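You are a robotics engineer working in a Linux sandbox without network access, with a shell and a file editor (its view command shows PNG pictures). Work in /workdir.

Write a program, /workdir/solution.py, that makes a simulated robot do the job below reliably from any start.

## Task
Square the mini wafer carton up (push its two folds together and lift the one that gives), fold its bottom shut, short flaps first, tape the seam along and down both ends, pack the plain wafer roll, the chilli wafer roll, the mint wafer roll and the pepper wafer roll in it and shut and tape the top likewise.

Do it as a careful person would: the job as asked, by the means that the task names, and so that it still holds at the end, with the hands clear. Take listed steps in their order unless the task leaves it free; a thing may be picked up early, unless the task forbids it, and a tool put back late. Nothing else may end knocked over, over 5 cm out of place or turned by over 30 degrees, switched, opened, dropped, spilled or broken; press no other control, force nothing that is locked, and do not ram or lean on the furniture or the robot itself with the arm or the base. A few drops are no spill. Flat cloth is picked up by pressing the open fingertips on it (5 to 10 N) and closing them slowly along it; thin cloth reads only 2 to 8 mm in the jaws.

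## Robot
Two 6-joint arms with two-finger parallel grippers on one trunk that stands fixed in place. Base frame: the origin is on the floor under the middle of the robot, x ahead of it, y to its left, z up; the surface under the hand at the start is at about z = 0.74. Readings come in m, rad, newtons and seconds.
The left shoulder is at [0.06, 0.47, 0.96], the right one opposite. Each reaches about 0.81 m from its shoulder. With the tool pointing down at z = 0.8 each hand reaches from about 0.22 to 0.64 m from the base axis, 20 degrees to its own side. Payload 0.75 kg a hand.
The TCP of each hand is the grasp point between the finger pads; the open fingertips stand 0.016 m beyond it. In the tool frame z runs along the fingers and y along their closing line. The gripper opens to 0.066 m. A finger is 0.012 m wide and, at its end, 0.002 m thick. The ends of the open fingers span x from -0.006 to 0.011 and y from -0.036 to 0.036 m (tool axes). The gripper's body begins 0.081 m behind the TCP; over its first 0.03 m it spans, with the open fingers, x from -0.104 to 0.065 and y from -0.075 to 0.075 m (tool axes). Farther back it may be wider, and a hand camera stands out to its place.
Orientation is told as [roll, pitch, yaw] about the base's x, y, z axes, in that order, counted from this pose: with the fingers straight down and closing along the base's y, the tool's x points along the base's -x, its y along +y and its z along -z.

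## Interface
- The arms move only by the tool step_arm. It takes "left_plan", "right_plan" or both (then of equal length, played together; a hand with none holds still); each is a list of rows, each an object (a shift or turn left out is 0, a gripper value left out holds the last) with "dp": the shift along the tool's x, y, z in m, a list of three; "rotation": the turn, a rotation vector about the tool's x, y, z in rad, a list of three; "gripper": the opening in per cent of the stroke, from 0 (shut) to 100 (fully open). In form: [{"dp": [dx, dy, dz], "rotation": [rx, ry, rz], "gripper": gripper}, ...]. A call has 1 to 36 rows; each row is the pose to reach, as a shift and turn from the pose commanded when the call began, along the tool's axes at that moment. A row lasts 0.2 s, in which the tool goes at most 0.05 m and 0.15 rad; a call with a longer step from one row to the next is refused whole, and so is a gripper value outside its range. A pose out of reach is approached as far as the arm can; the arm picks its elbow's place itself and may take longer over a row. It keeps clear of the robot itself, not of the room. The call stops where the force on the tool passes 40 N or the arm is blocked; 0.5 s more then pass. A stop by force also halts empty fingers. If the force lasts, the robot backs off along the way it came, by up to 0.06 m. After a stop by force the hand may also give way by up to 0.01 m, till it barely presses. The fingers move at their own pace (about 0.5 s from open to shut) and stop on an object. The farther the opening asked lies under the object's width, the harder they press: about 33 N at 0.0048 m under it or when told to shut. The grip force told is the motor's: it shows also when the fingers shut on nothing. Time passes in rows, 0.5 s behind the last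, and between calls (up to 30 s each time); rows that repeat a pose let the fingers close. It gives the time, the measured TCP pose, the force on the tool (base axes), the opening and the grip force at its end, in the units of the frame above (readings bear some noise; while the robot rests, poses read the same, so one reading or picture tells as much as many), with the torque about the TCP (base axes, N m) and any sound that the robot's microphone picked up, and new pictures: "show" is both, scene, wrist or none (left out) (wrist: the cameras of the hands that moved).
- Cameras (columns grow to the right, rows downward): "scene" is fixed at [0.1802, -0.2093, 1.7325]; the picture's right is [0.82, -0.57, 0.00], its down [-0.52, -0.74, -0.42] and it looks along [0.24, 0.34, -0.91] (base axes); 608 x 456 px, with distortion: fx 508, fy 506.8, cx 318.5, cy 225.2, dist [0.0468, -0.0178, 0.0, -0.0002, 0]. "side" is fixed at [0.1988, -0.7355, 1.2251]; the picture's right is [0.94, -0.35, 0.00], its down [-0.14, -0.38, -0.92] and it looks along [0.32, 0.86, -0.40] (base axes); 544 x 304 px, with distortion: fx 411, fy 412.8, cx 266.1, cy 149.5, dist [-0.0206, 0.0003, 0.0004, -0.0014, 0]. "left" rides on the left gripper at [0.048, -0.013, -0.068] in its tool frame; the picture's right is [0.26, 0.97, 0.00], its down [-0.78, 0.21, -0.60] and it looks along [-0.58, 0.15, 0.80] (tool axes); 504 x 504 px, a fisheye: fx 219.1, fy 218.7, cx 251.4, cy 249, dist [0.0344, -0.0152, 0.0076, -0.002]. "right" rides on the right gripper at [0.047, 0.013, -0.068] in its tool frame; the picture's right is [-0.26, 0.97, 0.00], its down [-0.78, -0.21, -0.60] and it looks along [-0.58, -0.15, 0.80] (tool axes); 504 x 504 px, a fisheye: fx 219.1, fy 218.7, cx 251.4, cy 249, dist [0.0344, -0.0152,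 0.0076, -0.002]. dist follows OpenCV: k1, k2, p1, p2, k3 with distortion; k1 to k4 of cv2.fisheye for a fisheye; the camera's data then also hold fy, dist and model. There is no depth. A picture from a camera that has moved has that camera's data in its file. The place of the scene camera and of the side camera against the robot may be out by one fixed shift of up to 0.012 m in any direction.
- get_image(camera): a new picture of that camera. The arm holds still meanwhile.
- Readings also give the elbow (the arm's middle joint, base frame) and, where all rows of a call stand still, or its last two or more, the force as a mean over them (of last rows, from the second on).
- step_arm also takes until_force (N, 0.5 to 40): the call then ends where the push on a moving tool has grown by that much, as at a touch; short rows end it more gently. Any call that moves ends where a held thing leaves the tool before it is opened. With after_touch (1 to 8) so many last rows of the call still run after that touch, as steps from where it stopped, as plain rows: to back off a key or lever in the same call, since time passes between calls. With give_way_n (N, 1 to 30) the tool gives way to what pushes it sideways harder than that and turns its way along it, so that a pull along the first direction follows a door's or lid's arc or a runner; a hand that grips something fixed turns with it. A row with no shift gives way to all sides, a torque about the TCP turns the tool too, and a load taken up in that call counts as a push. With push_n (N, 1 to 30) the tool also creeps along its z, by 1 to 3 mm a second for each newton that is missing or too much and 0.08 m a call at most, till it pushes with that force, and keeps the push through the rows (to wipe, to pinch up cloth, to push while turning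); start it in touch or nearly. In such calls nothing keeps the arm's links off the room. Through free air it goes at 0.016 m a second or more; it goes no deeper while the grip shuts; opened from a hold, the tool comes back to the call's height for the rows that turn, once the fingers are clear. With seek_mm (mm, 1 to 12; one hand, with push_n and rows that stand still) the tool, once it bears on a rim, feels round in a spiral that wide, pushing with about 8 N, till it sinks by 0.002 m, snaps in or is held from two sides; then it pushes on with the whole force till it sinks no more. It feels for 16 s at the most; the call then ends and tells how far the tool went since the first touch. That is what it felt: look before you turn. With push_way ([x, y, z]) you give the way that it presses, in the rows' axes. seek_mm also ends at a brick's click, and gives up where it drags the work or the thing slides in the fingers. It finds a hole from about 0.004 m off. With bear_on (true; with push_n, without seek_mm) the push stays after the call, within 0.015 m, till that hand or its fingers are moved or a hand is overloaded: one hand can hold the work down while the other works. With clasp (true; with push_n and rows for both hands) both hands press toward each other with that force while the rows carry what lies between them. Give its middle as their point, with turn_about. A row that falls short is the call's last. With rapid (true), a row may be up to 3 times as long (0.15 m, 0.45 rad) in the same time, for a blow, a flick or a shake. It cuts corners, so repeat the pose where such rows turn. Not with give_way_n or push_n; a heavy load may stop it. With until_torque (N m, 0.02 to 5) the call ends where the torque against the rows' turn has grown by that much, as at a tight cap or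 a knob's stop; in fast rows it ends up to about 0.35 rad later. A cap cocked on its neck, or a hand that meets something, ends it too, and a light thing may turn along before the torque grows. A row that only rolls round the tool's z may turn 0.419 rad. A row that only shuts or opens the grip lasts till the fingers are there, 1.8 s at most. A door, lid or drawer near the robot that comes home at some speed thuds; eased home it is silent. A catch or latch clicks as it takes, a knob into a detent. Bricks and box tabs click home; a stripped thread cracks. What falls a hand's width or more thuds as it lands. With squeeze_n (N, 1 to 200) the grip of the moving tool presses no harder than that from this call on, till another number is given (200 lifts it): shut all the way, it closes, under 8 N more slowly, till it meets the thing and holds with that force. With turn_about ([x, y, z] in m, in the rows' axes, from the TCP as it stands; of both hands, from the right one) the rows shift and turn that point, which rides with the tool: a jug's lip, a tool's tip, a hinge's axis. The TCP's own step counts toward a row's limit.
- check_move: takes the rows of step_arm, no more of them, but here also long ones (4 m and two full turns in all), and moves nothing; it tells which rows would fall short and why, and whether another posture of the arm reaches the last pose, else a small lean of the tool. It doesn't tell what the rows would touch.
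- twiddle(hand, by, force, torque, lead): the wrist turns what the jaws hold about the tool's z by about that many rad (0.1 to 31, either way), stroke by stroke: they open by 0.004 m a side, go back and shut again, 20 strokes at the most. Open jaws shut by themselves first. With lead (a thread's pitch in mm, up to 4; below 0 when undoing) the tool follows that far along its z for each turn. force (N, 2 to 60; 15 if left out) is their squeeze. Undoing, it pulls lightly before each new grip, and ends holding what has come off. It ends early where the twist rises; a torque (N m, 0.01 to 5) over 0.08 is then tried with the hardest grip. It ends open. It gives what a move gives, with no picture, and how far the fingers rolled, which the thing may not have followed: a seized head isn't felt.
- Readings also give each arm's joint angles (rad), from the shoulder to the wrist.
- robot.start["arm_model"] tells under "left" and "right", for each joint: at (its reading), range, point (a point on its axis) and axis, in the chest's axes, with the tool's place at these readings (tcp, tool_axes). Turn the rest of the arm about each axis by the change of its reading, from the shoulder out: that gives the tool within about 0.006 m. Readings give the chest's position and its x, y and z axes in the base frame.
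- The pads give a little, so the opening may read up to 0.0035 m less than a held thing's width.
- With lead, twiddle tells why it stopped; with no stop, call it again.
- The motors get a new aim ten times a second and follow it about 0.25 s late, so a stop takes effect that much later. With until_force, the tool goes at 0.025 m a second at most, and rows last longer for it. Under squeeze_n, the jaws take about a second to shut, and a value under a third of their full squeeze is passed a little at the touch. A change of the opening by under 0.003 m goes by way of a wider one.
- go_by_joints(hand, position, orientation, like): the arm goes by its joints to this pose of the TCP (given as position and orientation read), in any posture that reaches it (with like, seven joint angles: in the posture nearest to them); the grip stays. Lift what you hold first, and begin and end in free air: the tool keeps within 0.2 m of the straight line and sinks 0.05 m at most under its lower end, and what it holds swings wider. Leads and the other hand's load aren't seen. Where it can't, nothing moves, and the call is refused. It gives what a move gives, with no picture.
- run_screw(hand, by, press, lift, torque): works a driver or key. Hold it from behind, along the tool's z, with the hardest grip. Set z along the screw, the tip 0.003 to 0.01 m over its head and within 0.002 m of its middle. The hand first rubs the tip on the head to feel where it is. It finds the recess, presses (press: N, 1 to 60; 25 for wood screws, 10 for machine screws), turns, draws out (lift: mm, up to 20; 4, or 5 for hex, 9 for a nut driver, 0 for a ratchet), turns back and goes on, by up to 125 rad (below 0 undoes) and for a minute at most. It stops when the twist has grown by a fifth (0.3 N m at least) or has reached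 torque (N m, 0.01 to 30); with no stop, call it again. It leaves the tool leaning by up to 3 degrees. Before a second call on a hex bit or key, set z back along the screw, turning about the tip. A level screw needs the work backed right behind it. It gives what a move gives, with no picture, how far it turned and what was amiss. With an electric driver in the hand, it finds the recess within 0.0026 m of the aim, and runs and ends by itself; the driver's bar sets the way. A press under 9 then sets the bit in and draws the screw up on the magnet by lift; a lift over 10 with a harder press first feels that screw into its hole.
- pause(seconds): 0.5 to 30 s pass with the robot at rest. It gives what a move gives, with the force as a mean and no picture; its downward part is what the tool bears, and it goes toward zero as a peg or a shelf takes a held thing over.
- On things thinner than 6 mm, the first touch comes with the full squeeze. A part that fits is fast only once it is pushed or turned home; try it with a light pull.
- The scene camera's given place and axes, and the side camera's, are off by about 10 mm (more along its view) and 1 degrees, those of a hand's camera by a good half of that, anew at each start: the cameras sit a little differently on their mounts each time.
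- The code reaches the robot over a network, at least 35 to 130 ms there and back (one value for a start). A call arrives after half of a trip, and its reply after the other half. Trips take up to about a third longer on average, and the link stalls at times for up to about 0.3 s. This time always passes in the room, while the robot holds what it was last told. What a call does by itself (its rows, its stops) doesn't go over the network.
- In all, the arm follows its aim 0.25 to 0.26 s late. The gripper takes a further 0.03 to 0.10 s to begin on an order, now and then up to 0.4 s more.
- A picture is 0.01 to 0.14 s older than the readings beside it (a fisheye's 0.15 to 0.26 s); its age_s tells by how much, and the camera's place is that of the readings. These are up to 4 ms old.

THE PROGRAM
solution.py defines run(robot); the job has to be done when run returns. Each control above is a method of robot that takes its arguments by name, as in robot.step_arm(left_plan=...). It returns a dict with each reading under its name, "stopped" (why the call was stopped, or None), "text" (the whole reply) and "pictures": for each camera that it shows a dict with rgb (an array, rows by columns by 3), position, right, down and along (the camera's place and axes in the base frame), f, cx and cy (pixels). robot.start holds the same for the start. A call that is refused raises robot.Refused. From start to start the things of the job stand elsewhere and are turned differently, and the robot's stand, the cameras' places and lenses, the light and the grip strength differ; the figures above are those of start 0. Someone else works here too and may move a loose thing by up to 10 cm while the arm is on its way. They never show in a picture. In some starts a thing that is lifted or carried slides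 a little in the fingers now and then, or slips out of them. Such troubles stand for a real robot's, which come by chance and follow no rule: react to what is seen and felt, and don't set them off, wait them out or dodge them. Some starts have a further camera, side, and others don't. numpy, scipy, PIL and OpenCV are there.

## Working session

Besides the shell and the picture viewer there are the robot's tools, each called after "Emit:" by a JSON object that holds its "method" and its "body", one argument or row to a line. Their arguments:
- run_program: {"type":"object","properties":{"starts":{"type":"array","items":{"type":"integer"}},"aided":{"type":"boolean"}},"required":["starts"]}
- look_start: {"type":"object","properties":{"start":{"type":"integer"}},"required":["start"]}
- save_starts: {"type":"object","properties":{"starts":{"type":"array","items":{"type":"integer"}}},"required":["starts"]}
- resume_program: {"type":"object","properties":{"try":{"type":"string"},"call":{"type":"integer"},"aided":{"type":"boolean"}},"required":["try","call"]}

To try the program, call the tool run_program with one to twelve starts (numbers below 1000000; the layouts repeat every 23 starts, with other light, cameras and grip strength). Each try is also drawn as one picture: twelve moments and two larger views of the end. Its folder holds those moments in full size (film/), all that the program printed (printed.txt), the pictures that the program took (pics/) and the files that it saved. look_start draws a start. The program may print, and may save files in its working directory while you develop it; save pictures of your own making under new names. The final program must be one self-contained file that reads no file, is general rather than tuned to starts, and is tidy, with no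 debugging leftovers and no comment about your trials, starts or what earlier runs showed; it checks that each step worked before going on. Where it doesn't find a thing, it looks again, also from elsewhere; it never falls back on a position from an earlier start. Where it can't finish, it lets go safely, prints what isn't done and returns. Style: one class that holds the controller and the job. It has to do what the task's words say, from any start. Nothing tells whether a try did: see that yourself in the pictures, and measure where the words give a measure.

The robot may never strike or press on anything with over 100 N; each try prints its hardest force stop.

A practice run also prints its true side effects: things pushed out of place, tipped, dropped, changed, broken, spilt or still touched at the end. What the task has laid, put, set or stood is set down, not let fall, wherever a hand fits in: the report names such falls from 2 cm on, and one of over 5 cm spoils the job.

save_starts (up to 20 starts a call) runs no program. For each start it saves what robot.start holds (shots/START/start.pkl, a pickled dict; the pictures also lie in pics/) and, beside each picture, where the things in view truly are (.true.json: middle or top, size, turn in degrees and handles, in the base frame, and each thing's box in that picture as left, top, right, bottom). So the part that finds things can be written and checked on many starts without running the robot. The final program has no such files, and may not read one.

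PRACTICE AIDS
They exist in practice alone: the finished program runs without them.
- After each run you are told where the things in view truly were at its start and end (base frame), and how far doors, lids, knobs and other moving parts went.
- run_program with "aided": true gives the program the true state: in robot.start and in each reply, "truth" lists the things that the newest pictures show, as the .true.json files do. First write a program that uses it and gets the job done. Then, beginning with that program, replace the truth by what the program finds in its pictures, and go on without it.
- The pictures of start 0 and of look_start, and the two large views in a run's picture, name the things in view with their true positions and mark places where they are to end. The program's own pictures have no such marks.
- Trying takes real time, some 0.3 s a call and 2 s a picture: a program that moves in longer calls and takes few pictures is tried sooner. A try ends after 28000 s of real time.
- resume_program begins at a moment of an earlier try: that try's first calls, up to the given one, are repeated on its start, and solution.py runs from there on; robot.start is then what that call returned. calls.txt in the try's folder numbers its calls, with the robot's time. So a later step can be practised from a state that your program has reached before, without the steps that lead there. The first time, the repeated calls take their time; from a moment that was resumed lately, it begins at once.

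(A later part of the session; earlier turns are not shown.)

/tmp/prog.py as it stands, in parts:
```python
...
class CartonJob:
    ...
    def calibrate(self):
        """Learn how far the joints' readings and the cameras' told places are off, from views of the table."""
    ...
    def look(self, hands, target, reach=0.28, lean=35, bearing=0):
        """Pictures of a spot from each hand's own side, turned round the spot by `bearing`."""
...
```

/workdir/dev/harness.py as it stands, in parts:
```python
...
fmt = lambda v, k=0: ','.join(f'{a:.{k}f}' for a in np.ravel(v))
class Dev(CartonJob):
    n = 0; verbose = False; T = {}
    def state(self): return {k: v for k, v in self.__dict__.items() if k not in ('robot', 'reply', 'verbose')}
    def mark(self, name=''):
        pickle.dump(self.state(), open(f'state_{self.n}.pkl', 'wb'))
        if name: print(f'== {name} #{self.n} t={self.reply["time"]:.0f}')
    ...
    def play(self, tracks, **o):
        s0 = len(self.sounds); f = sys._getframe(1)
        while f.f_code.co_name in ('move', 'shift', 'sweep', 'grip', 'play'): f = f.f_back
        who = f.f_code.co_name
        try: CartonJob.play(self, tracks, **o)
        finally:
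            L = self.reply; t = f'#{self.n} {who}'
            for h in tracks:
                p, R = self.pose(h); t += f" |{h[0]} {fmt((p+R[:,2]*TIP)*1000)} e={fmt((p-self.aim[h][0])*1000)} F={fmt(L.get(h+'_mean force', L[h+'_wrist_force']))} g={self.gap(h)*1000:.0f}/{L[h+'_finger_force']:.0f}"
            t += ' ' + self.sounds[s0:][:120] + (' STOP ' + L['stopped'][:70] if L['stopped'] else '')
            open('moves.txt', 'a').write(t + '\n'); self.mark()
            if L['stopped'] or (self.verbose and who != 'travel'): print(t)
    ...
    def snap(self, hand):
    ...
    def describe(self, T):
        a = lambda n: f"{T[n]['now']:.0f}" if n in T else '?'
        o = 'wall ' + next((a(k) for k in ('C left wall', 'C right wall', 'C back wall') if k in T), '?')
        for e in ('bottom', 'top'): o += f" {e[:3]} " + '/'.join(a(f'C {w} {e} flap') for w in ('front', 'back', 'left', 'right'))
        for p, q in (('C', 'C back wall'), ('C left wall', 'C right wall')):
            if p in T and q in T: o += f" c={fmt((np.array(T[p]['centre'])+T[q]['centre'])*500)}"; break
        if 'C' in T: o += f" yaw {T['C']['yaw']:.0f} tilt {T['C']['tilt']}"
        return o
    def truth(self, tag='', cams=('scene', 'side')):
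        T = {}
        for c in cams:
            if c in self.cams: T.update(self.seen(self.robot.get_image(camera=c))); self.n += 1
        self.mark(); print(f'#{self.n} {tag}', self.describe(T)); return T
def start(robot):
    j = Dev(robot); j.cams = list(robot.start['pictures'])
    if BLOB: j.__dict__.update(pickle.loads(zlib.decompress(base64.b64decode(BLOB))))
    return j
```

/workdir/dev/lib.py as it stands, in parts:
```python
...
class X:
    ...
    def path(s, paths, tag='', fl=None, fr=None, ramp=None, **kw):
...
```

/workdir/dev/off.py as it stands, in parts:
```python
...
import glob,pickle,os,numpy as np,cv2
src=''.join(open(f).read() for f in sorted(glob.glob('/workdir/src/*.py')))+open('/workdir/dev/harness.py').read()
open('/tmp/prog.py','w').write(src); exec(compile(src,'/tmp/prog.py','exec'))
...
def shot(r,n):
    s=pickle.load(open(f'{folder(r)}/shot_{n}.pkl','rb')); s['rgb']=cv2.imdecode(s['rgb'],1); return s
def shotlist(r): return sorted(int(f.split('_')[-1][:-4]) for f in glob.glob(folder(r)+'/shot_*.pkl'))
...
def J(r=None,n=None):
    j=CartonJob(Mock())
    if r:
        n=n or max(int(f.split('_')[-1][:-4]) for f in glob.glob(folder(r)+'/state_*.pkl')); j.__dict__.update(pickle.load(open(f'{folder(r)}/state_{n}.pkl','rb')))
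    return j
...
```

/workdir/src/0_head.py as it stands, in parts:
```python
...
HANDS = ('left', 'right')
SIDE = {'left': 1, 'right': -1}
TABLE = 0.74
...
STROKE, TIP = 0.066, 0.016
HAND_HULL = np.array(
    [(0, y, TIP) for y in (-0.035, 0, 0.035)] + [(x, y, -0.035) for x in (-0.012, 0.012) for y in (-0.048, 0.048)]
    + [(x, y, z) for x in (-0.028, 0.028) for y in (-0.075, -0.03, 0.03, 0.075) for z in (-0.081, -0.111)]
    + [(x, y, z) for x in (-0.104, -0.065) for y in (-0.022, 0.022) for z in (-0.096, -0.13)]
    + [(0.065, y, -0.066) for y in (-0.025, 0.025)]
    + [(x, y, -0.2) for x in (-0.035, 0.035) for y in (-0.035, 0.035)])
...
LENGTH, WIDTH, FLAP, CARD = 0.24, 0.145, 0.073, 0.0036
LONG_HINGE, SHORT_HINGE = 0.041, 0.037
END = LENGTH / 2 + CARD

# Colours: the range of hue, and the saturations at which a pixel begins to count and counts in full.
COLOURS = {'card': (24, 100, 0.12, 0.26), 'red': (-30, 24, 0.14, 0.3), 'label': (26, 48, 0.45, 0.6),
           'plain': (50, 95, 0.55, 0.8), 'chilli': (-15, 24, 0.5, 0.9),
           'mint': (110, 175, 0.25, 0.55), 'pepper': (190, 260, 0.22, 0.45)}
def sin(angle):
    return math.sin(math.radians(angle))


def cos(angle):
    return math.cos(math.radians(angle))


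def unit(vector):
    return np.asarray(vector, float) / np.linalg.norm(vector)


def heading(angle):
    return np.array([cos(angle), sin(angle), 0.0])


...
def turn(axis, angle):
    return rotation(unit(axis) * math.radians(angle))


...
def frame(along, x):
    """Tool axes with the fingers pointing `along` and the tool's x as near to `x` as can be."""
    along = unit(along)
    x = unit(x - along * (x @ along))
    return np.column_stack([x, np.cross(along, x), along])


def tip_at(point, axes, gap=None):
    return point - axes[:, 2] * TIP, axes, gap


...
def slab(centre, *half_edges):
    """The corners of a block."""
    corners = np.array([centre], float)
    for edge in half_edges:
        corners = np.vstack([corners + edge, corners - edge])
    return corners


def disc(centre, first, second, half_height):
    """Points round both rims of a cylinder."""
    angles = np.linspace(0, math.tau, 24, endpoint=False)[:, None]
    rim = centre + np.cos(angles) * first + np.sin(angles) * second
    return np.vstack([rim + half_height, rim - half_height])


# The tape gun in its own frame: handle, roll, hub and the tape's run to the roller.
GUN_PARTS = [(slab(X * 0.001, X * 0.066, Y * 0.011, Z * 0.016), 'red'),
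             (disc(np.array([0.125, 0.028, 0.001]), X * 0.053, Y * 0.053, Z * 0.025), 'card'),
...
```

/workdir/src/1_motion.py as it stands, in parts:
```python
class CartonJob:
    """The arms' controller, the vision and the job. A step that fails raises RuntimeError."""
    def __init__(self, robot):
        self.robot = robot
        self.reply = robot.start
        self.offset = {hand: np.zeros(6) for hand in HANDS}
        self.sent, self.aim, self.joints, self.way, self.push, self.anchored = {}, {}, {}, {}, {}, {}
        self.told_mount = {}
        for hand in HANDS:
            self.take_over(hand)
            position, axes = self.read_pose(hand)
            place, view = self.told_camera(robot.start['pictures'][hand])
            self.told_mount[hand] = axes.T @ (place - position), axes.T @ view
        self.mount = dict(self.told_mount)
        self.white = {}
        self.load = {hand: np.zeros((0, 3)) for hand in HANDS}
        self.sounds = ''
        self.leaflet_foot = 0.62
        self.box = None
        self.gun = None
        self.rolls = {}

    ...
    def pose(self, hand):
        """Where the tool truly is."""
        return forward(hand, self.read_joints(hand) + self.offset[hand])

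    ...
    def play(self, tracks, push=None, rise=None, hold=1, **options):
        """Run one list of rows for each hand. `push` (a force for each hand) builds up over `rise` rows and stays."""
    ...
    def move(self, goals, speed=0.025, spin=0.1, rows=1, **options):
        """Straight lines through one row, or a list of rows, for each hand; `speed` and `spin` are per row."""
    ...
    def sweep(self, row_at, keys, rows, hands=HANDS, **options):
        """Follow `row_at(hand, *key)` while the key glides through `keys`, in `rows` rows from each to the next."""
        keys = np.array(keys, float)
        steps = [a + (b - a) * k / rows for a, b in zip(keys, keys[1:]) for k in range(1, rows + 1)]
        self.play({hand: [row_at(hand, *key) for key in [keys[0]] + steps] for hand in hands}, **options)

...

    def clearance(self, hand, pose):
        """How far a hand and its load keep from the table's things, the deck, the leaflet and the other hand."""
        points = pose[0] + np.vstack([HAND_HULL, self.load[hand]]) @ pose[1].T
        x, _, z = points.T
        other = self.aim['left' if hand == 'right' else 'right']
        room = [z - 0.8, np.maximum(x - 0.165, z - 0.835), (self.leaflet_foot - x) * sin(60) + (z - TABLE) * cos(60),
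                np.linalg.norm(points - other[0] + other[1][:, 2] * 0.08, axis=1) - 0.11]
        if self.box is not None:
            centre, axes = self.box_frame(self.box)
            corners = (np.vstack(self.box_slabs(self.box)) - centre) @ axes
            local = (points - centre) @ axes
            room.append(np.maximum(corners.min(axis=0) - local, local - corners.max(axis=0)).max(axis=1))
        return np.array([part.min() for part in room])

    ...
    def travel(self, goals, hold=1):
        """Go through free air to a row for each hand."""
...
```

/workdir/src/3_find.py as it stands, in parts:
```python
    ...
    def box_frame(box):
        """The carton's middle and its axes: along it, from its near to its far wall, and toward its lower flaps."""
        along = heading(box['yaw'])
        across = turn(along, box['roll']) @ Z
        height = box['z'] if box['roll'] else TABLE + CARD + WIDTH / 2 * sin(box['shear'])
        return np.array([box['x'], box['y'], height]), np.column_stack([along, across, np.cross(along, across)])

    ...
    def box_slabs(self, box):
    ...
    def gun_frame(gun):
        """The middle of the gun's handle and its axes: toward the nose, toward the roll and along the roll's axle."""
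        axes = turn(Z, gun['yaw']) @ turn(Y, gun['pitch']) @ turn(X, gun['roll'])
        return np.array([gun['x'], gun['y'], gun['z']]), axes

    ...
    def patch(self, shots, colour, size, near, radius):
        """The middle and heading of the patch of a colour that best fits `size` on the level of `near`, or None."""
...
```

```bash
cd /workdir && cat >> src/3_find.py <<'E'

    def box_parts(self, box):
        return [(corners, 'card') for corners in self.box_slabs(box)]

    def fit_box(self, shots, guesses):
        """The carton as it fits the shots from one of the guesses, or from beside them; None if nothing fits."""
        best, most = None, 0.8
        for shift in [0 * X] + [heading(angle) * 0.07 for angle in range(0, 360, 60)]:
            for guess in guesses:
                spread = {'x': 0.05, 'y': 0.05, 'yaw': 15}
                if guess['lower'] == 0 and guess['shear'] > 10:
                    spread['shear'] = 15
                if guess['roll']:
                    spread.update(dict.fromkeys(FLAPS, 15))
                guess = {**guess, 'x': guess['x'] + shift[0], 'y': guess['y'] + shift[1]}
                box, fitting = self.fit(shots, self.box_parts, guess, spread)
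                if fitting > most:
                    best, most = box, fitting
            if most > 0.9:
                break
        return best

    def find_box(self, *changes):
        """Look at the carton, which may have undergone any one of the `changes`."""
        guesses = [{**self.box, **change} for change in changes or [{}]]
        self.box = guesses[0]
        for bearing, reach in ((0, 0.34), (25, 0.38), (-25, 0.38)):
            box = self.fit_box(self.look(HANDS, self.box_frame(self.box)[0], reach, 35, bearing), guesses)
            if box:
                self.box = box
                return
        raise RuntimeError('the carton is not to be made out')

    def fit_gun(self, shots, near, radius):
        """The gun as it lies on the table, or None."""
        hub = self.patch(shots, 'red', (0.074, 0.074), np.array([*near[:2], TABLE + 0.055]), radius)
        handle = hub and self.patch(shots, 'red', (0.132, 0.035), hub[0] - Z * 0.025, 0.21)
        if not handle:
            return None
        x, y, _ = handle[0]
        yaw = math.degrees(math.atan2(hub[0][1] - y, hub[0][0] - x)) - 12.6
        gun, fitting = self.fit(shots, self.gun_parts, dict(x=x, y=y, z=TABLE + 0.029, yaw=yaw, pitch=0, roll=0),
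                                {'x': 0.02, 'y': 0.02, 'yaw': 8})
        return gun if fitting > 0.6 else None

    def fit_roll(self, shots, name, near, radius):
        return self.patch(shots, name, (0.102, 0.052), np.array([*near[:2], TABLE + ROLL_RADIUS]), radius)

    def search(self, hand, name, finder, near, shots=()):
        """What `finder(shots)` finds in the given shots or, failing that, in new ones from round a spot."""
        found = shots and finder(shots)
        for shift, reach in ((0 * X, 0.25), (X * 0.08, 0.33), (-X * 0.08, 0.33), (X * 0.17, 0.33), (-X * 0.15, 0.33)):
            found = found or finder(self.look([hand], near + shift, reach, 10))
        if not found:
            raise RuntimeError(f'the {name} is nowhere to be seen')
        return found

    def survey(self, shots):
        """Find the flat carton, the gun and the rolls."""
        middle, right, left = (np.array([0.42, y, TABLE + 0.012]) for y in (0, -0.36, 0.3))
        label, yaw = self.search('right', 'carton', lambda s: self.patch(s, 'label', (0.235, 0.07), middle, 0.33),
                                 middle, shots)
        x, y, _ = label + heading(yaw) * WIDTH / 2
        self.box = dict(x=x, y=y, z=TABLE, yaw=yaw, roll=0, shear=2, lower=0, **dict.fromkeys(FLAPS, 0))
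        self.gun = self.search('right', 'tape gun', lambda s: self.fit_gun(s, right, 0.3), right, shots)
        self.gun_place = dict(self.gun)
        for name in ROLLS:
            self.rolls[name] = self.search('left', f'{name} roll', lambda s: self.fit_roll(s, name, left, 0.3), left, shots)
        self.find_box()

    def room(self, points):
        """How far points keep from the rolls and the gun on the table."""
        bars = [(middle - heading(yaw) * 0.033, middle + heading(yaw) * 0.033, 0.029, 0.05)
                for middle, yaw in self.rolls.values()]
        origin, axes = self.gun_frame(self.gun)
        bars += [(origin + axes[:, :2] @ a, origin + axes[:, :2] @ b, radius, height) for a, b, radius, height in (
            ((-0.058, 0), (0.07, 0), 0.013, 0.046), ((0.124, 0.028), (0.126, 0.028), 0.054, 0.058),
            ((0.17, 0), (0.229, -0.031), 0.02, 0.056))]
        least = np.inf
        for start, end, radius, height in bars:
            offsets, run = (points - start)[:, :2], (end - start)[:2]
            aside = np.linalg.norm(offsets - np.outer(np.clip(offsets @ run / (run @ run), 0, 1), run), axis=1)
            least = min(least, np.maximum(aside - radius, points[:, 2] - TABLE - height).min())
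        return least
E
cat > src/4_square.py <<'E'

    # ------------------------------------------------------------------ squaring the carton up

    def fold_row(self, hand, box, out=0.0, height=TABLE):
        """Slightly open fingers that stand on the table, the inner one level with the crack in a fold."""
        lean, gap = {'left': (24, 0.003), 'right': (23, 0.0185)}[hand]
        outward = heading(box['yaw']) * SIDE[hand]
        axes = frame(-outward * sin(lean) - Z * cos(lean), np.cross(Z, heading(box['yaw'])))
        corner = np.array([box['x'], box['y'], height]) + outward * ((LENGTH + WIDTH) / 2 + out)
        return tip_at(corner + (outward * cos(lean) + Z * sin(lean)) * (gap / 2 + 0.002), axes, gap)

    def fold_room(self, box):
        """How far hands at the flat carton's folds keep from the other things."""
        points = []
        for hand in HANDS:
            position, axes, gap = self.fold_row(hand, box, 0.012)
            backs = [(x, side * (gap / 2 + 0.002 + 0.27 * back), TIP - back)
                     for x in (-0.012, 0.012) for side in (-1, 1) for back in np.linspace(0, 0.08, 9)]
            points.append(position + np.vstack([backs, HAND_HULL[7:]]) @ axes.T)
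        return self.room(np.vstack(points))

    def slide_room(self, start, end):
        """How far the flat carton keeps from the other things as it slides from one place to another."""
        rim = np.array([(u, v) for u in np.linspace(-0.193, 0.193, 21) for v in np.linspace(-0.115, 0.115, 13)
                        if abs(u) > 0.19 or abs(v) > 0.11])
        points = []
        for share in np.linspace(0.2, 1, 5):
            x, y, yaw = (start[key] + (end[key] - start[key]) * share for key in ('x', 'y', 'yaw'))
            points.append((x, y, TABLE) + rim @ [heading(yaw), heading(yaw + 90)])
        return self.room(np.vstack(points))

    def placed_well(self):
        return self.fold_room(self.box) > 0.004 and abs(self.box['x'] - 0.365) < 0.045 and abs(self.box['yaw'] - 90) < 10

    def slide_flat(self):
        """Slide the flat carton, under a fingertip of each hand, to where there is room at both folds."""
        def merit(site):
            return (min(self.fold_room(site), 0.015) + min(self.slide_room(self.box, site), 0.012)
                    - 0.04 * abs(site['x'] - 0.365) - 0.01 * abs(site['y'] + 0.04) - 0.0001 * abs(site['yaw'] - 90))

        def row(hand, x, y, yaw, height):
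            outward = heading(yaw) * SIDE[hand]
            axes = frame(-outward * sin(10) - Z * cos(10), heading(yaw + 90))
            return tip_at(np.array([x, y, TABLE + 0.009 + height]) + outward * 0.13, axes, 0)

        self.approach_box(lambda hand: row(hand, self.box['x'], self.box['y'], self.box['yaw'], 0.1))
        site = max(({**self.box, 'x': x, 'y': y, 'yaw': yaw} for x in np.arange(0.335, 0.4, 0.015)
                    for y in np.arange(-0.1, 0.03, 0.008) for yaw in (85, 90, 95)), key=merit)
        start, end = ([box[key] for key in ('x', 'y', 'yaw')] for box in (self.box, site))
        self.sweep(row, [start + [0.1], start + [0.015], start + [0]], 4)
        self.press(dict.fromkeys(HANDS, -Z * 7))
        self.sweep(row, [start + [0], end + [0]], 16, hold=2)
        self.release(dict.fromkeys(HANDS, Z * 0.08))
        self.find_box(site)

    def square_up(self):
        """Push the folds together, lift the one that gives, and bend the walls well past square."""
        self.approach_box(lambda hand: self.fold_row(hand, self.box, 0.01, TABLE + 0.1))
        box, along = dict(self.box), heading(self.box['yaw'])
        self.move({hand: self.fold_row(hand, box, 0.01, TABLE + 0.015) for hand in HANDS})
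        self.move({hand: self.fold_row(hand, box, 0.01, TABLE - 0.005) for hand in HANDS}, speed=0.006, hold=2)
        table = {hand: TABLE - 0.005 + self.pose(hand)[0][2] - self.aim[hand][0][2] for hand in HANDS}
        self.move({hand: self.fold_row(hand, box, -0.002, table[hand] - 0.001) for hand in HANDS}, speed=0.004)
        self.press({'left': -along * 17, 'right': along * 17})
        self.shift({'right': Z * 0.03 + along * 0.003}, speed=0.004)
        corner = np.array([box['x'], box['y'], TABLE + CARD]) + along * (LENGTH + WIDTH) / 2
        axes = self.aim['right'][1]

        def fold(angle):
            return corner - along * (LENGTH + WIDTH * cos(angle)) + Z * WIDTH * sin(angle)

        def arc(*angles):
            return [tip_at(fold(angle) - axes[:, 1] * 0.009, axes) for angle in angles]

        self.move({'left': (*self.aim['left'], None), 'right': arc(20, 30, 40, 50, 60, 72)}, speed=0.012, rise=4,
                  push={'left': -along * 10 - Z, 'right': unit(corner - fold(60)) * 10})
        self.check('72')
        self.press({'right': along * 8 - Z * 22})
        self.release({'left': along * 0.05 + Z * 0.11})
        self.check('left off')
        self.move({'right': arc(84, 96)}, speed=0.012, push={'right': along * 3 - Z * 22})
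        self.check('96')
        self.move({'right': arc(108, 120, 132)}, speed=0.012, push={'right': along * 2 - Z * 12}, hold=10)
        self.check('132')
        self.move({'right': arc(120, 108, 96, 84)}, speed=0.015, push={'right': 0 * Z}, rise=1)
        self.release({'right': Z * 0.06 - along * 0.06})
        x, y, _ = (corner + fold(75)) / 2
        self.find_box({'x': x, 'y': y, 'shear': 75}, {'shear': 25}, {})

    def clasp_row(self, hand, x, y, z, yaw, roll, slope, out):
        """A shut fingertip on an end wall: `roll` turns the hand about its fingers, which point down by `slope`."""
        along = heading(yaw)
        inward = -along * SIDE[hand]
        axes = turn(np.cross(Z, inward), slope) @ turn(along, roll) @ frame(inward, Z)
        return tip_at(np.array([x, y, z]) - inward * (END + out), axes, 0)

    def stand_up(self):
        """Clasp the carton by its ends and stand it with the bottom flaps up."""
        def place():
            return [*self.box_frame(self.box)[0], self.box['yaw']]

        self.approach_box(lambda hand: self.clasp_row(hand, *np.add(place(), [0, 0, 0.07, 0]), -90, 38, 0.07))
        start, along = place(), heading(self.box['yaw'])
        self.sweep(self.clasp_row, [[*np.add(start, [0, 0, 0.07, 0]), -90, 38, 0.07], start + [-90, 38, 0.025],
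                                    start + [-90, 38, 0.001]], 5)
        self.press({'left': -along * 10, 'right': along * 10})
        x, y = CLOSING_SITE
        high = [(start[0] + x) / 2, (start[1] + y) / 2, TABLE + 0.16, 90]
        self.sweep(self.clasp_row, [start + [-90, 38, 0.001], [*start[:2], TABLE + 0.12, start[3], -90, 25, 0.001],
                                    high + [-90, 12, 0.001]], 5, push={'left': -Y * 10, 'right': Y * 10})
        self.check('lifted')
        self.sweep(self.clasp_row, [high + [-90, 12, 0.001], [x, y, TABLE + 0.16, 90, 0, 12, 0.001]], 15)
        self.check('rolled')
        down = [x, y, TABLE + LONG_HINGE + FLAP - 0.002, 90, 0, 20, 0.001]
        self.sweep(self.clasp_row, [[x, y, TABLE + 0.16, 90, 0, 12, 0.001], down], 8, hold=2)
        self.release({'left': Y * 0.03, 'right': -Y * 0.03}, speed=0.01)
        self.shift({'left': Y * 0.05 + Z * 0.06, 'right': -Y * 0.05 + Z * 0.06})
        self.find_box({'x': x, 'y': y, 'z': TABLE + LONG_HINGE + FLAP, 'yaw': 90, 'roll': 90}, {})
E
python - <<'E'
p='/workdir/src/0_head.py'; s=open(p).read()
s=s.replace('''END = LENGTH / 2 + CARD
''','''END = LENGTH / 2 + CARD
FLAPS = ('near', 'far', 'left', 'right')
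CLOSING_SITE = (0.366, -0.05)
ROLLS, ROLL_RADIUS = ('plain', 'chilli', 'mint', 'pepper'), 0.025
''')
open(p,'w').write(s)
p='/workdir/src/1_motion.py'; s=open(p).read()
s=s.replace('''    def clearance(self''','''    def press(self, push, rows=4):
        self.play({hand: [(*self.aim[hand], None)] * rows for hand in push}, push=push, hold=2)

    def release(self, shifts, **options):
        self.shift(shifts, push=dict.fromkeys(shifts, np.zeros(3)), rise=1, **options)

    def clearance(self''').replace("        self.gun = None\n","        self.gun = self.gun_place = None\n")
open(p,'w').write(s)
p='/workdir/src/3_find.py'; s=open(p).read()
s=s.replace('''    def fit_gun(self''','''    def approach_box(self, row_of, hands=HANDS):
        """Bring the hands to `row_of(hand)` by the carton, and see from there that it has not been moved."""
        for _ in range(3):
            self.travel({hand: row_of(hand) for hand in hands})
            box, fitting = self.fit([self.snap(hand) for hand in hands], self.box_parts, self.box,
                                    {'x': 0.02, 'y': 0.02, 'yaw': 5})
            moved = np.abs(np.vstack(self.box_slabs(box)) - np.vstack(self.box_slabs(self.box))).max()
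            self.note('approach', moved, fitting)
            if moved < 0.012 and fitting > 0.6:
                return
            self.find_box()
        raise RuntimeError('the carton does not stay in its place')

    def fit_gun(self''')
open(p,'w').write(s)
p='/workdir/dev/harness.py'; s=open(p).read()
s=s.replace("('move', 'shift', 'sweep', 'grip', 'play')","('move', 'shift', 'sweep', 'grip', 'play', 'press', 'release')")
s=s.replace('''def start(robot):''','''    checking = True
    def check(self, tag):
        if self.checking: self.truth(tag)
    def note(self, *a): print('  ', *[f'{v:.3f}' if isinstance(v, float) else v for v in a])
    def fit(self, *a, **k):
        r = CartonJob.fit(self, *a, **k); self.fits = getattr(self, 'fits', [])[-30:] + [r[1]]; return r
    def find_box(self, *c):
        self.T = {}; self.fits = []
        try: CartonJob.find_box(self, *c)
        finally:
            b = self.box; self.mark(); print(f"#{self.n} box {fmt([b['x']*1000,b['y']*1000])} yaw {b['yaw']:.0f} roll {b['roll']} sh {b['shear']:.0f} fl {fmt([b[k] for k in FLAPS])} fit {fmt(self.fits[:8],2)} || {self.describe(self.T)}")
def start(robot):''')
s=s.replace("('robot', 'reply', 'verbose')","('robot', 'reply', 'verbose', 'checking')")
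open(p,'w').write(s)
E
cat > dev/x.py <<'E'
def run(robot):
    j=start(robot)
    try:
        j.survey(j.calibrate()); print('room %.3f'%j.fold_room(j.box))
        if not j.placed_well(): j.slide_flat(); print('room %.3f'%j.fold_room(j.box))
        j.mark('placed'); j.verbose=True
        j.square_up(); j.mark('squared'); j.verbose=False
        if j.box['shear']>55: j.stand_up(); j.mark('stood')
    except RuntimeError as e: print('FAILED',e)
E
cat > /tmp/a.py <<'E'
import sys,time; sys.path.insert(0,'dev')
from off import *
import glob
for r in sorted(glob.glob('runs/064*')):
    r=r[5:]; j=J(r,35); S=[shot(r,n) for n in shotlist(r)]
    j.check=j.note=lambda *a:0
    def fb(*c): j.box={**j.box,**(c[0] if c else {})}; j.look(HANDS,j.box_frame(j.box)[0],0.34,35,0)
    j.find_box=fb; j.snap=lambda h:0; j.approach_box=lambda f,hands=HANDS: j.travel({h:f(h) for h in hands}); j.pose=lambda h: j.aim[h]
    t=time.time(); j.survey(S[:14]); print(r,{k:round(v,3) for k,v in j.gun.items()},'room %.3f'%j.fold_room(j.box),j.placed_well())
    if not j.placed_well(): b0=dict(j.box); j.slide_flat(); print('  ->',fmt([j.box[k] for k in ('x','y','yaw')],3),'room %.3f %.3f'%(j.fold_room(j.box),j.slide_room(b0,j.box)))
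    j.square_up(); j.stand_up(); print('  rows',j.robot.rows,'%.1f s'%(time.time()-t))
E
python /tmp/a.py
```

```text
064_start0 {'x': np.float64(0.295), 'y': np.float64(-0.359), 'z': 0.769, 'yaw': np.float64(10.331), 'pitch': 0, 'roll': 0} room -0.004 False
  -> 0.350,-0.044,85.000 room 0.016 0.012
  rows 272 5.7 s
064_start1 {'x': np.float64(0.346), 'y': np.float64(-0.36), 'z': 0.769, 'yaw': np.float64(10.103), 'pitch': 0, 'roll': 0} room -0.025 False
  -> 0.365,-0.044,90.000 room 0.010 0.019
  rows 273 5.2 sTraceback (most recent call last):
  File "/tmp/a.py", line 9, in <module>
    t=time.time(); j.survey(S[:14]); print(r,{k:round(v,3) for k,v in j.gun.items()},'room %.3f'%j.fold_room(j.box),j.placed_well())
                   ~~~~~~~~^^^^^^^^
  File "/tmp/prog.py", line 802, in survey
    self.gun = self.search('right', 'tape gun', lambda s: self.fit_gun(s, right, 0.3), right, shots)
               ~~~~~~~~~~~^^^^^^^^^^^^^^^^^^^^^^^^^^^^^^^^^^^^^^^^^^^^^^^^^^^^^^^^^^^^^^^^^^^^^^^^^^
  File "/tmp/prog.py", line 790, in search
    found = found or finder(self.look([hand], near + shift, reach, 10))
                     ~~~~~~^^^^^^^^^^^^^^^^^^^^^^^^^^^^^^^^^^^^^^^^^^^^
  File "/tmp/prog.py", line 802, in <lambda>
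    self.gun = self.search('right', 'tape gun', lambda s: self.fit_gun(s, right, 0.3), right, shots)
                                                          ~~~~~~~~~~~~^^^^^^^^^^^^^^^
  File "/tmp/prog.py", line 773, in fit_gun
    hub = self.patch(shots, 'red', (0.074, 0.074), np.array([*near[:2], TABLE + 0.055]), radius)
  File "/tmp/prog.py", line 707, in patch
    toward = self.camera(shot)[0] - points
             ~~~~~~~~~~~^^^^^^
  File "/tmp/prog.py", line 405, in camera
    hand = shot['hand']
           ~~~~^^^^^^^^
TypeError: 'int' object is not subscriptable
```

```bash
cd /workdir && cat > /tmp/b.py <<'E'
import sys,time; sys.path.insert(0,'dev')
from off import *
import glob
for r in sorted(glob.glob('runs/064*')):
    r=r[5:]; j=J(r,35); S=[shot(r,n) for n in shotlist(r)]; cal=S[:14]
    hub=j.patch(cal,'red',(0.074,0.074),np.array([0.42,-0.36,0.795]),0.3); h=j.patch(cal,'red',(0.132,0.035),hub[0]-Z*0.025,0.21)
    G=S[17]['T']['red tape gun']; H=np.array(G['handles'][0])
    print(r,fmt((hub[0]-H)*1000),h and fmt((h[0]-H)*1000),end=' ')
    for shots in (cal,cal[7:],S[17:18]):
        g,a=j.fit(shots,j.gun_parts,dict(x=H[0]+.005,y=H[1],z=H[2],yaw=12,pitch=0,roll=0),dict(x=.02,y=.02,yaw=8)); print('|',fmt((j.gun_frame(g)[0]-H)*1000,1),'%.1f %.2f'%(g['yaw'],a),end=' ')
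    print()
# shape refinement
import off
def parts(p):
    o,R=j.gun_frame(p)
    P=[(slab(np.array([p['ha'],p['hb'],p['hz']]),X*p['hl'],Y*p['hw'],Z*p['hh']),'red'),(disc(np.array([p['ra'],p['rb'],p['rz']]),X*p['rr'],Y*p['rr'],Z*p['rh']),'card'),
       (disc(np.array([p['ra'],p['rb'],p['rz']+p['rh']]),X*p['ur'],Y*p['ur'],Z*0.001),'red'),(slab(np.array([p['ta'],p['tb'],p['rz']]),np.array([p['da'],p['db'],0]),Z*p['rh']),'card')]
    return [(o+q@R.T,c) for q,c in P]
p0=dict(ha=.001,hb=0,hz=0,hl=.066,hw=.011,hh=.016,ra=.125,rb=.028,rz=.001,rr=.053,rh=.025,ur=.037,ta=.196,tb=.004,da=.023,db=-.047); print(' '.join(f'{k:>6}' for k in p0))
for r in sorted(glob.glob('runs/064*')):
    r=r[5:]; j=J(r,35); S=[shot(r,n) for n in shotlist(r)]; H=np.array(S[17]['T']['red tape gun']['handles'][0])
    sh=[s for s in S if s['hand']=='right']
    g,a=j.fit(sh,j.gun_parts,dict(x=H[0],y=H[1],z=H[2],yaw=10,pitch=0,roll=0),dict(x=.02,y=.02))
    g,a=j.fit(sh,parts,{**g,**p0},dict.fromkeys(p0,0.005),(240,)); print(' '.join(f'{g[k]*1000:6.1f}' for k in p0),'%.2f'%a)
E
python /tmp/b.py
```

```text
064_start0 117,49,26 -0,-1,1 | -0.5,-0.4,0.0 10.3 0.67 | -0.4,-0.3,0.0 10.3 0.70 | 0.3,-1.7,0.0 10.5 0.89 
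064_start1 118,48,26 2,2,1 | 1.0,-0.9,0.0 10.0 0.64 | 1.1,-0.2,0.0 9.7 0.70 | 0.2,0.2,0.0 9.6 0.81 
064_start3 123,46,26 7,1,1 | 4.8,-6.3,0.0 10.8 0.58 | 4.8,-4.2,0.0 10.4 0.67 | 4.6,-1.0,0.0 9.7 0.86 
064_start4 122,49,26 6,-0,1 | 3.2,-0.6,0.0 9.3 0.61 | 3.7,-0.6,0.0 9.3 0.77 | 3.8,-0.6,0.0 9.5 0.85 
064_start5 123,44,26 2,-5,1 | 2.5,-2.3,0.0 9.1 0.59 | 2.9,-3.4,0.0 9.2 0.60 | 3.2,-4.3,0.0 9.3 0.85 
064_start6 125,49,26 6,-4,1 | 6.9,-6.4,0.0 11.1 0.56 | 7.1,-3.8,0.0 11.4 0.62 | 5.4,0.4,0.0 9.8 0.87 
    ha     hb     hz     hl     hw     hh     ra     rb     rz     rr     rh     ur     ta     tb     da     db
   0.8    0.2   -0.8   65.6   10.3   15.6  125.0   27.7   -0.1   54.2   25.0   35.5  200.8   -1.0   23.0  -42.4 0.88
   1.2    1.1    0.7   64.0   10.4   14.4  124.8   27.4   -0.3   53.9   25.4   35.5  196.2    7.2   26.6  -50.9 0.89
   0.1    1.7    2.9   64.9   10.5   14.9  124.1   27.5    2.9   53.9   24.9   35.4  195.7    6.6   26.1  -48.9 0.92
   0.4    1.3    0.4   65.9   10.6   16.7  125.0   27.4    0.1   54.2   24.9   35.5  197.8    3.1   23.7  -44.1 0.93
   2.4    0.8   -1.3   66.0   10.6   15.9  126.0   27.4   -1.8   54.0   24.9   35.4  199.6   -1.9   20.1  -39.0 0.87
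  -0.2    1.5    5.3   64.0   10.4   14.4  123.2   27.3    4.6   53.9   24.2   35.1  197.7    2.7   23.9  -46.1 0.91
```

```bash
cd /workdir && python - <<'E'
p='/workdir/src/0_head.py'; s=open(p).read()
a=s.index('GUN_PARTS = ')
s=s[:a]+'''GUN_PARTS = [(slab((X + Y) * 0.001, X * 0.065, Y * 0.0105, Z * 0.015), 'red'),
             (disc(np.array([0.125, 0.0275, 0]), X * 0.054, Y * 0.054, Z * 0.025), 'card'),
             (disc(np.array([0.125, 0.0275, 0.025]), X * 0.0355, Y * 0.0355, Z * 0.001), 'red'),
             (slab(np.array([0.198, 0.003, 0]), np.array([0.024, -0.046, 0]), Z * 0.025), 'card')]


'''
open(p,'w').write(s)
p='/workdir/src/3_find.py'; s=open(p).read()
s=s.replace("gun if fitting > 0.6 else None","gun if fitting > 0.45 else None")
open(p,'w').write(s)
E
python /tmp/a.py && python dev/b.py dev/x.py
```

```text
064_start0 {'x': np.float64(0.295), 'y': np.float64(-0.36), 'z': 0.769, 'yaw': np.float64(10.416), 'pitch': 0, 'roll': 0} room -0.004 False
  -> 0.350,-0.044,85.000 room 0.016 0.012
  rows 272 5.0 s
064_start1 {'x': np.float64(0.346), 'y': np.float64(-0.36), 'z': 0.769, 'yaw': np.float64(10.282), 'pitch': 0, 'roll': 0} room -0.025 False
  -> 0.365,-0.044,90.000 room 0.010 0.020
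  rows 273 4.6 s
064_start3 {'x': np.float64(0.35), 'y': np.float64(-0.415), 'z': 0.769, 'yaw': np.float64(10.608), 'pitch': 0, 'roll': 0} room 0.006 False
  -> 0.335,-0.100,95.000 room 0.014 0.028
  rows 270 5.2 s
064_start4 {'x': np.float64(0.349), 'y': np.float64(-0.41), 'z': 0.769, 'yaw': np.float64(9.801), 'pitch': 0, 'roll': 0} room -0.007 False
  -> 0.380,-0.100,90.000 room 0.017 0.015
  rows 273 5.2 s
064_start5 {'x': np.float64(0.299), 'y': np.float64(-0.413), 'z': 0.769, 'yaw': np.float64(9.765), 'pitch': 0, 'roll': 0} room 0.004 False
  -> 0.365,-0.084,85.000 room 0.009 0.027
  rows 271 5.4 s
064_start6 {'x': np.float64(0.403), 'y': np.float64(-0.416), 'z': 0.769, 'yaw': np.float64(10.405), 'pitch': 0, 'roll': 0} room -0.008 False
  -> 0.365,-0.084,90.000 room 0.010 0.017
  rows 274 5.2 s
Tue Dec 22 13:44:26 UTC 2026
```

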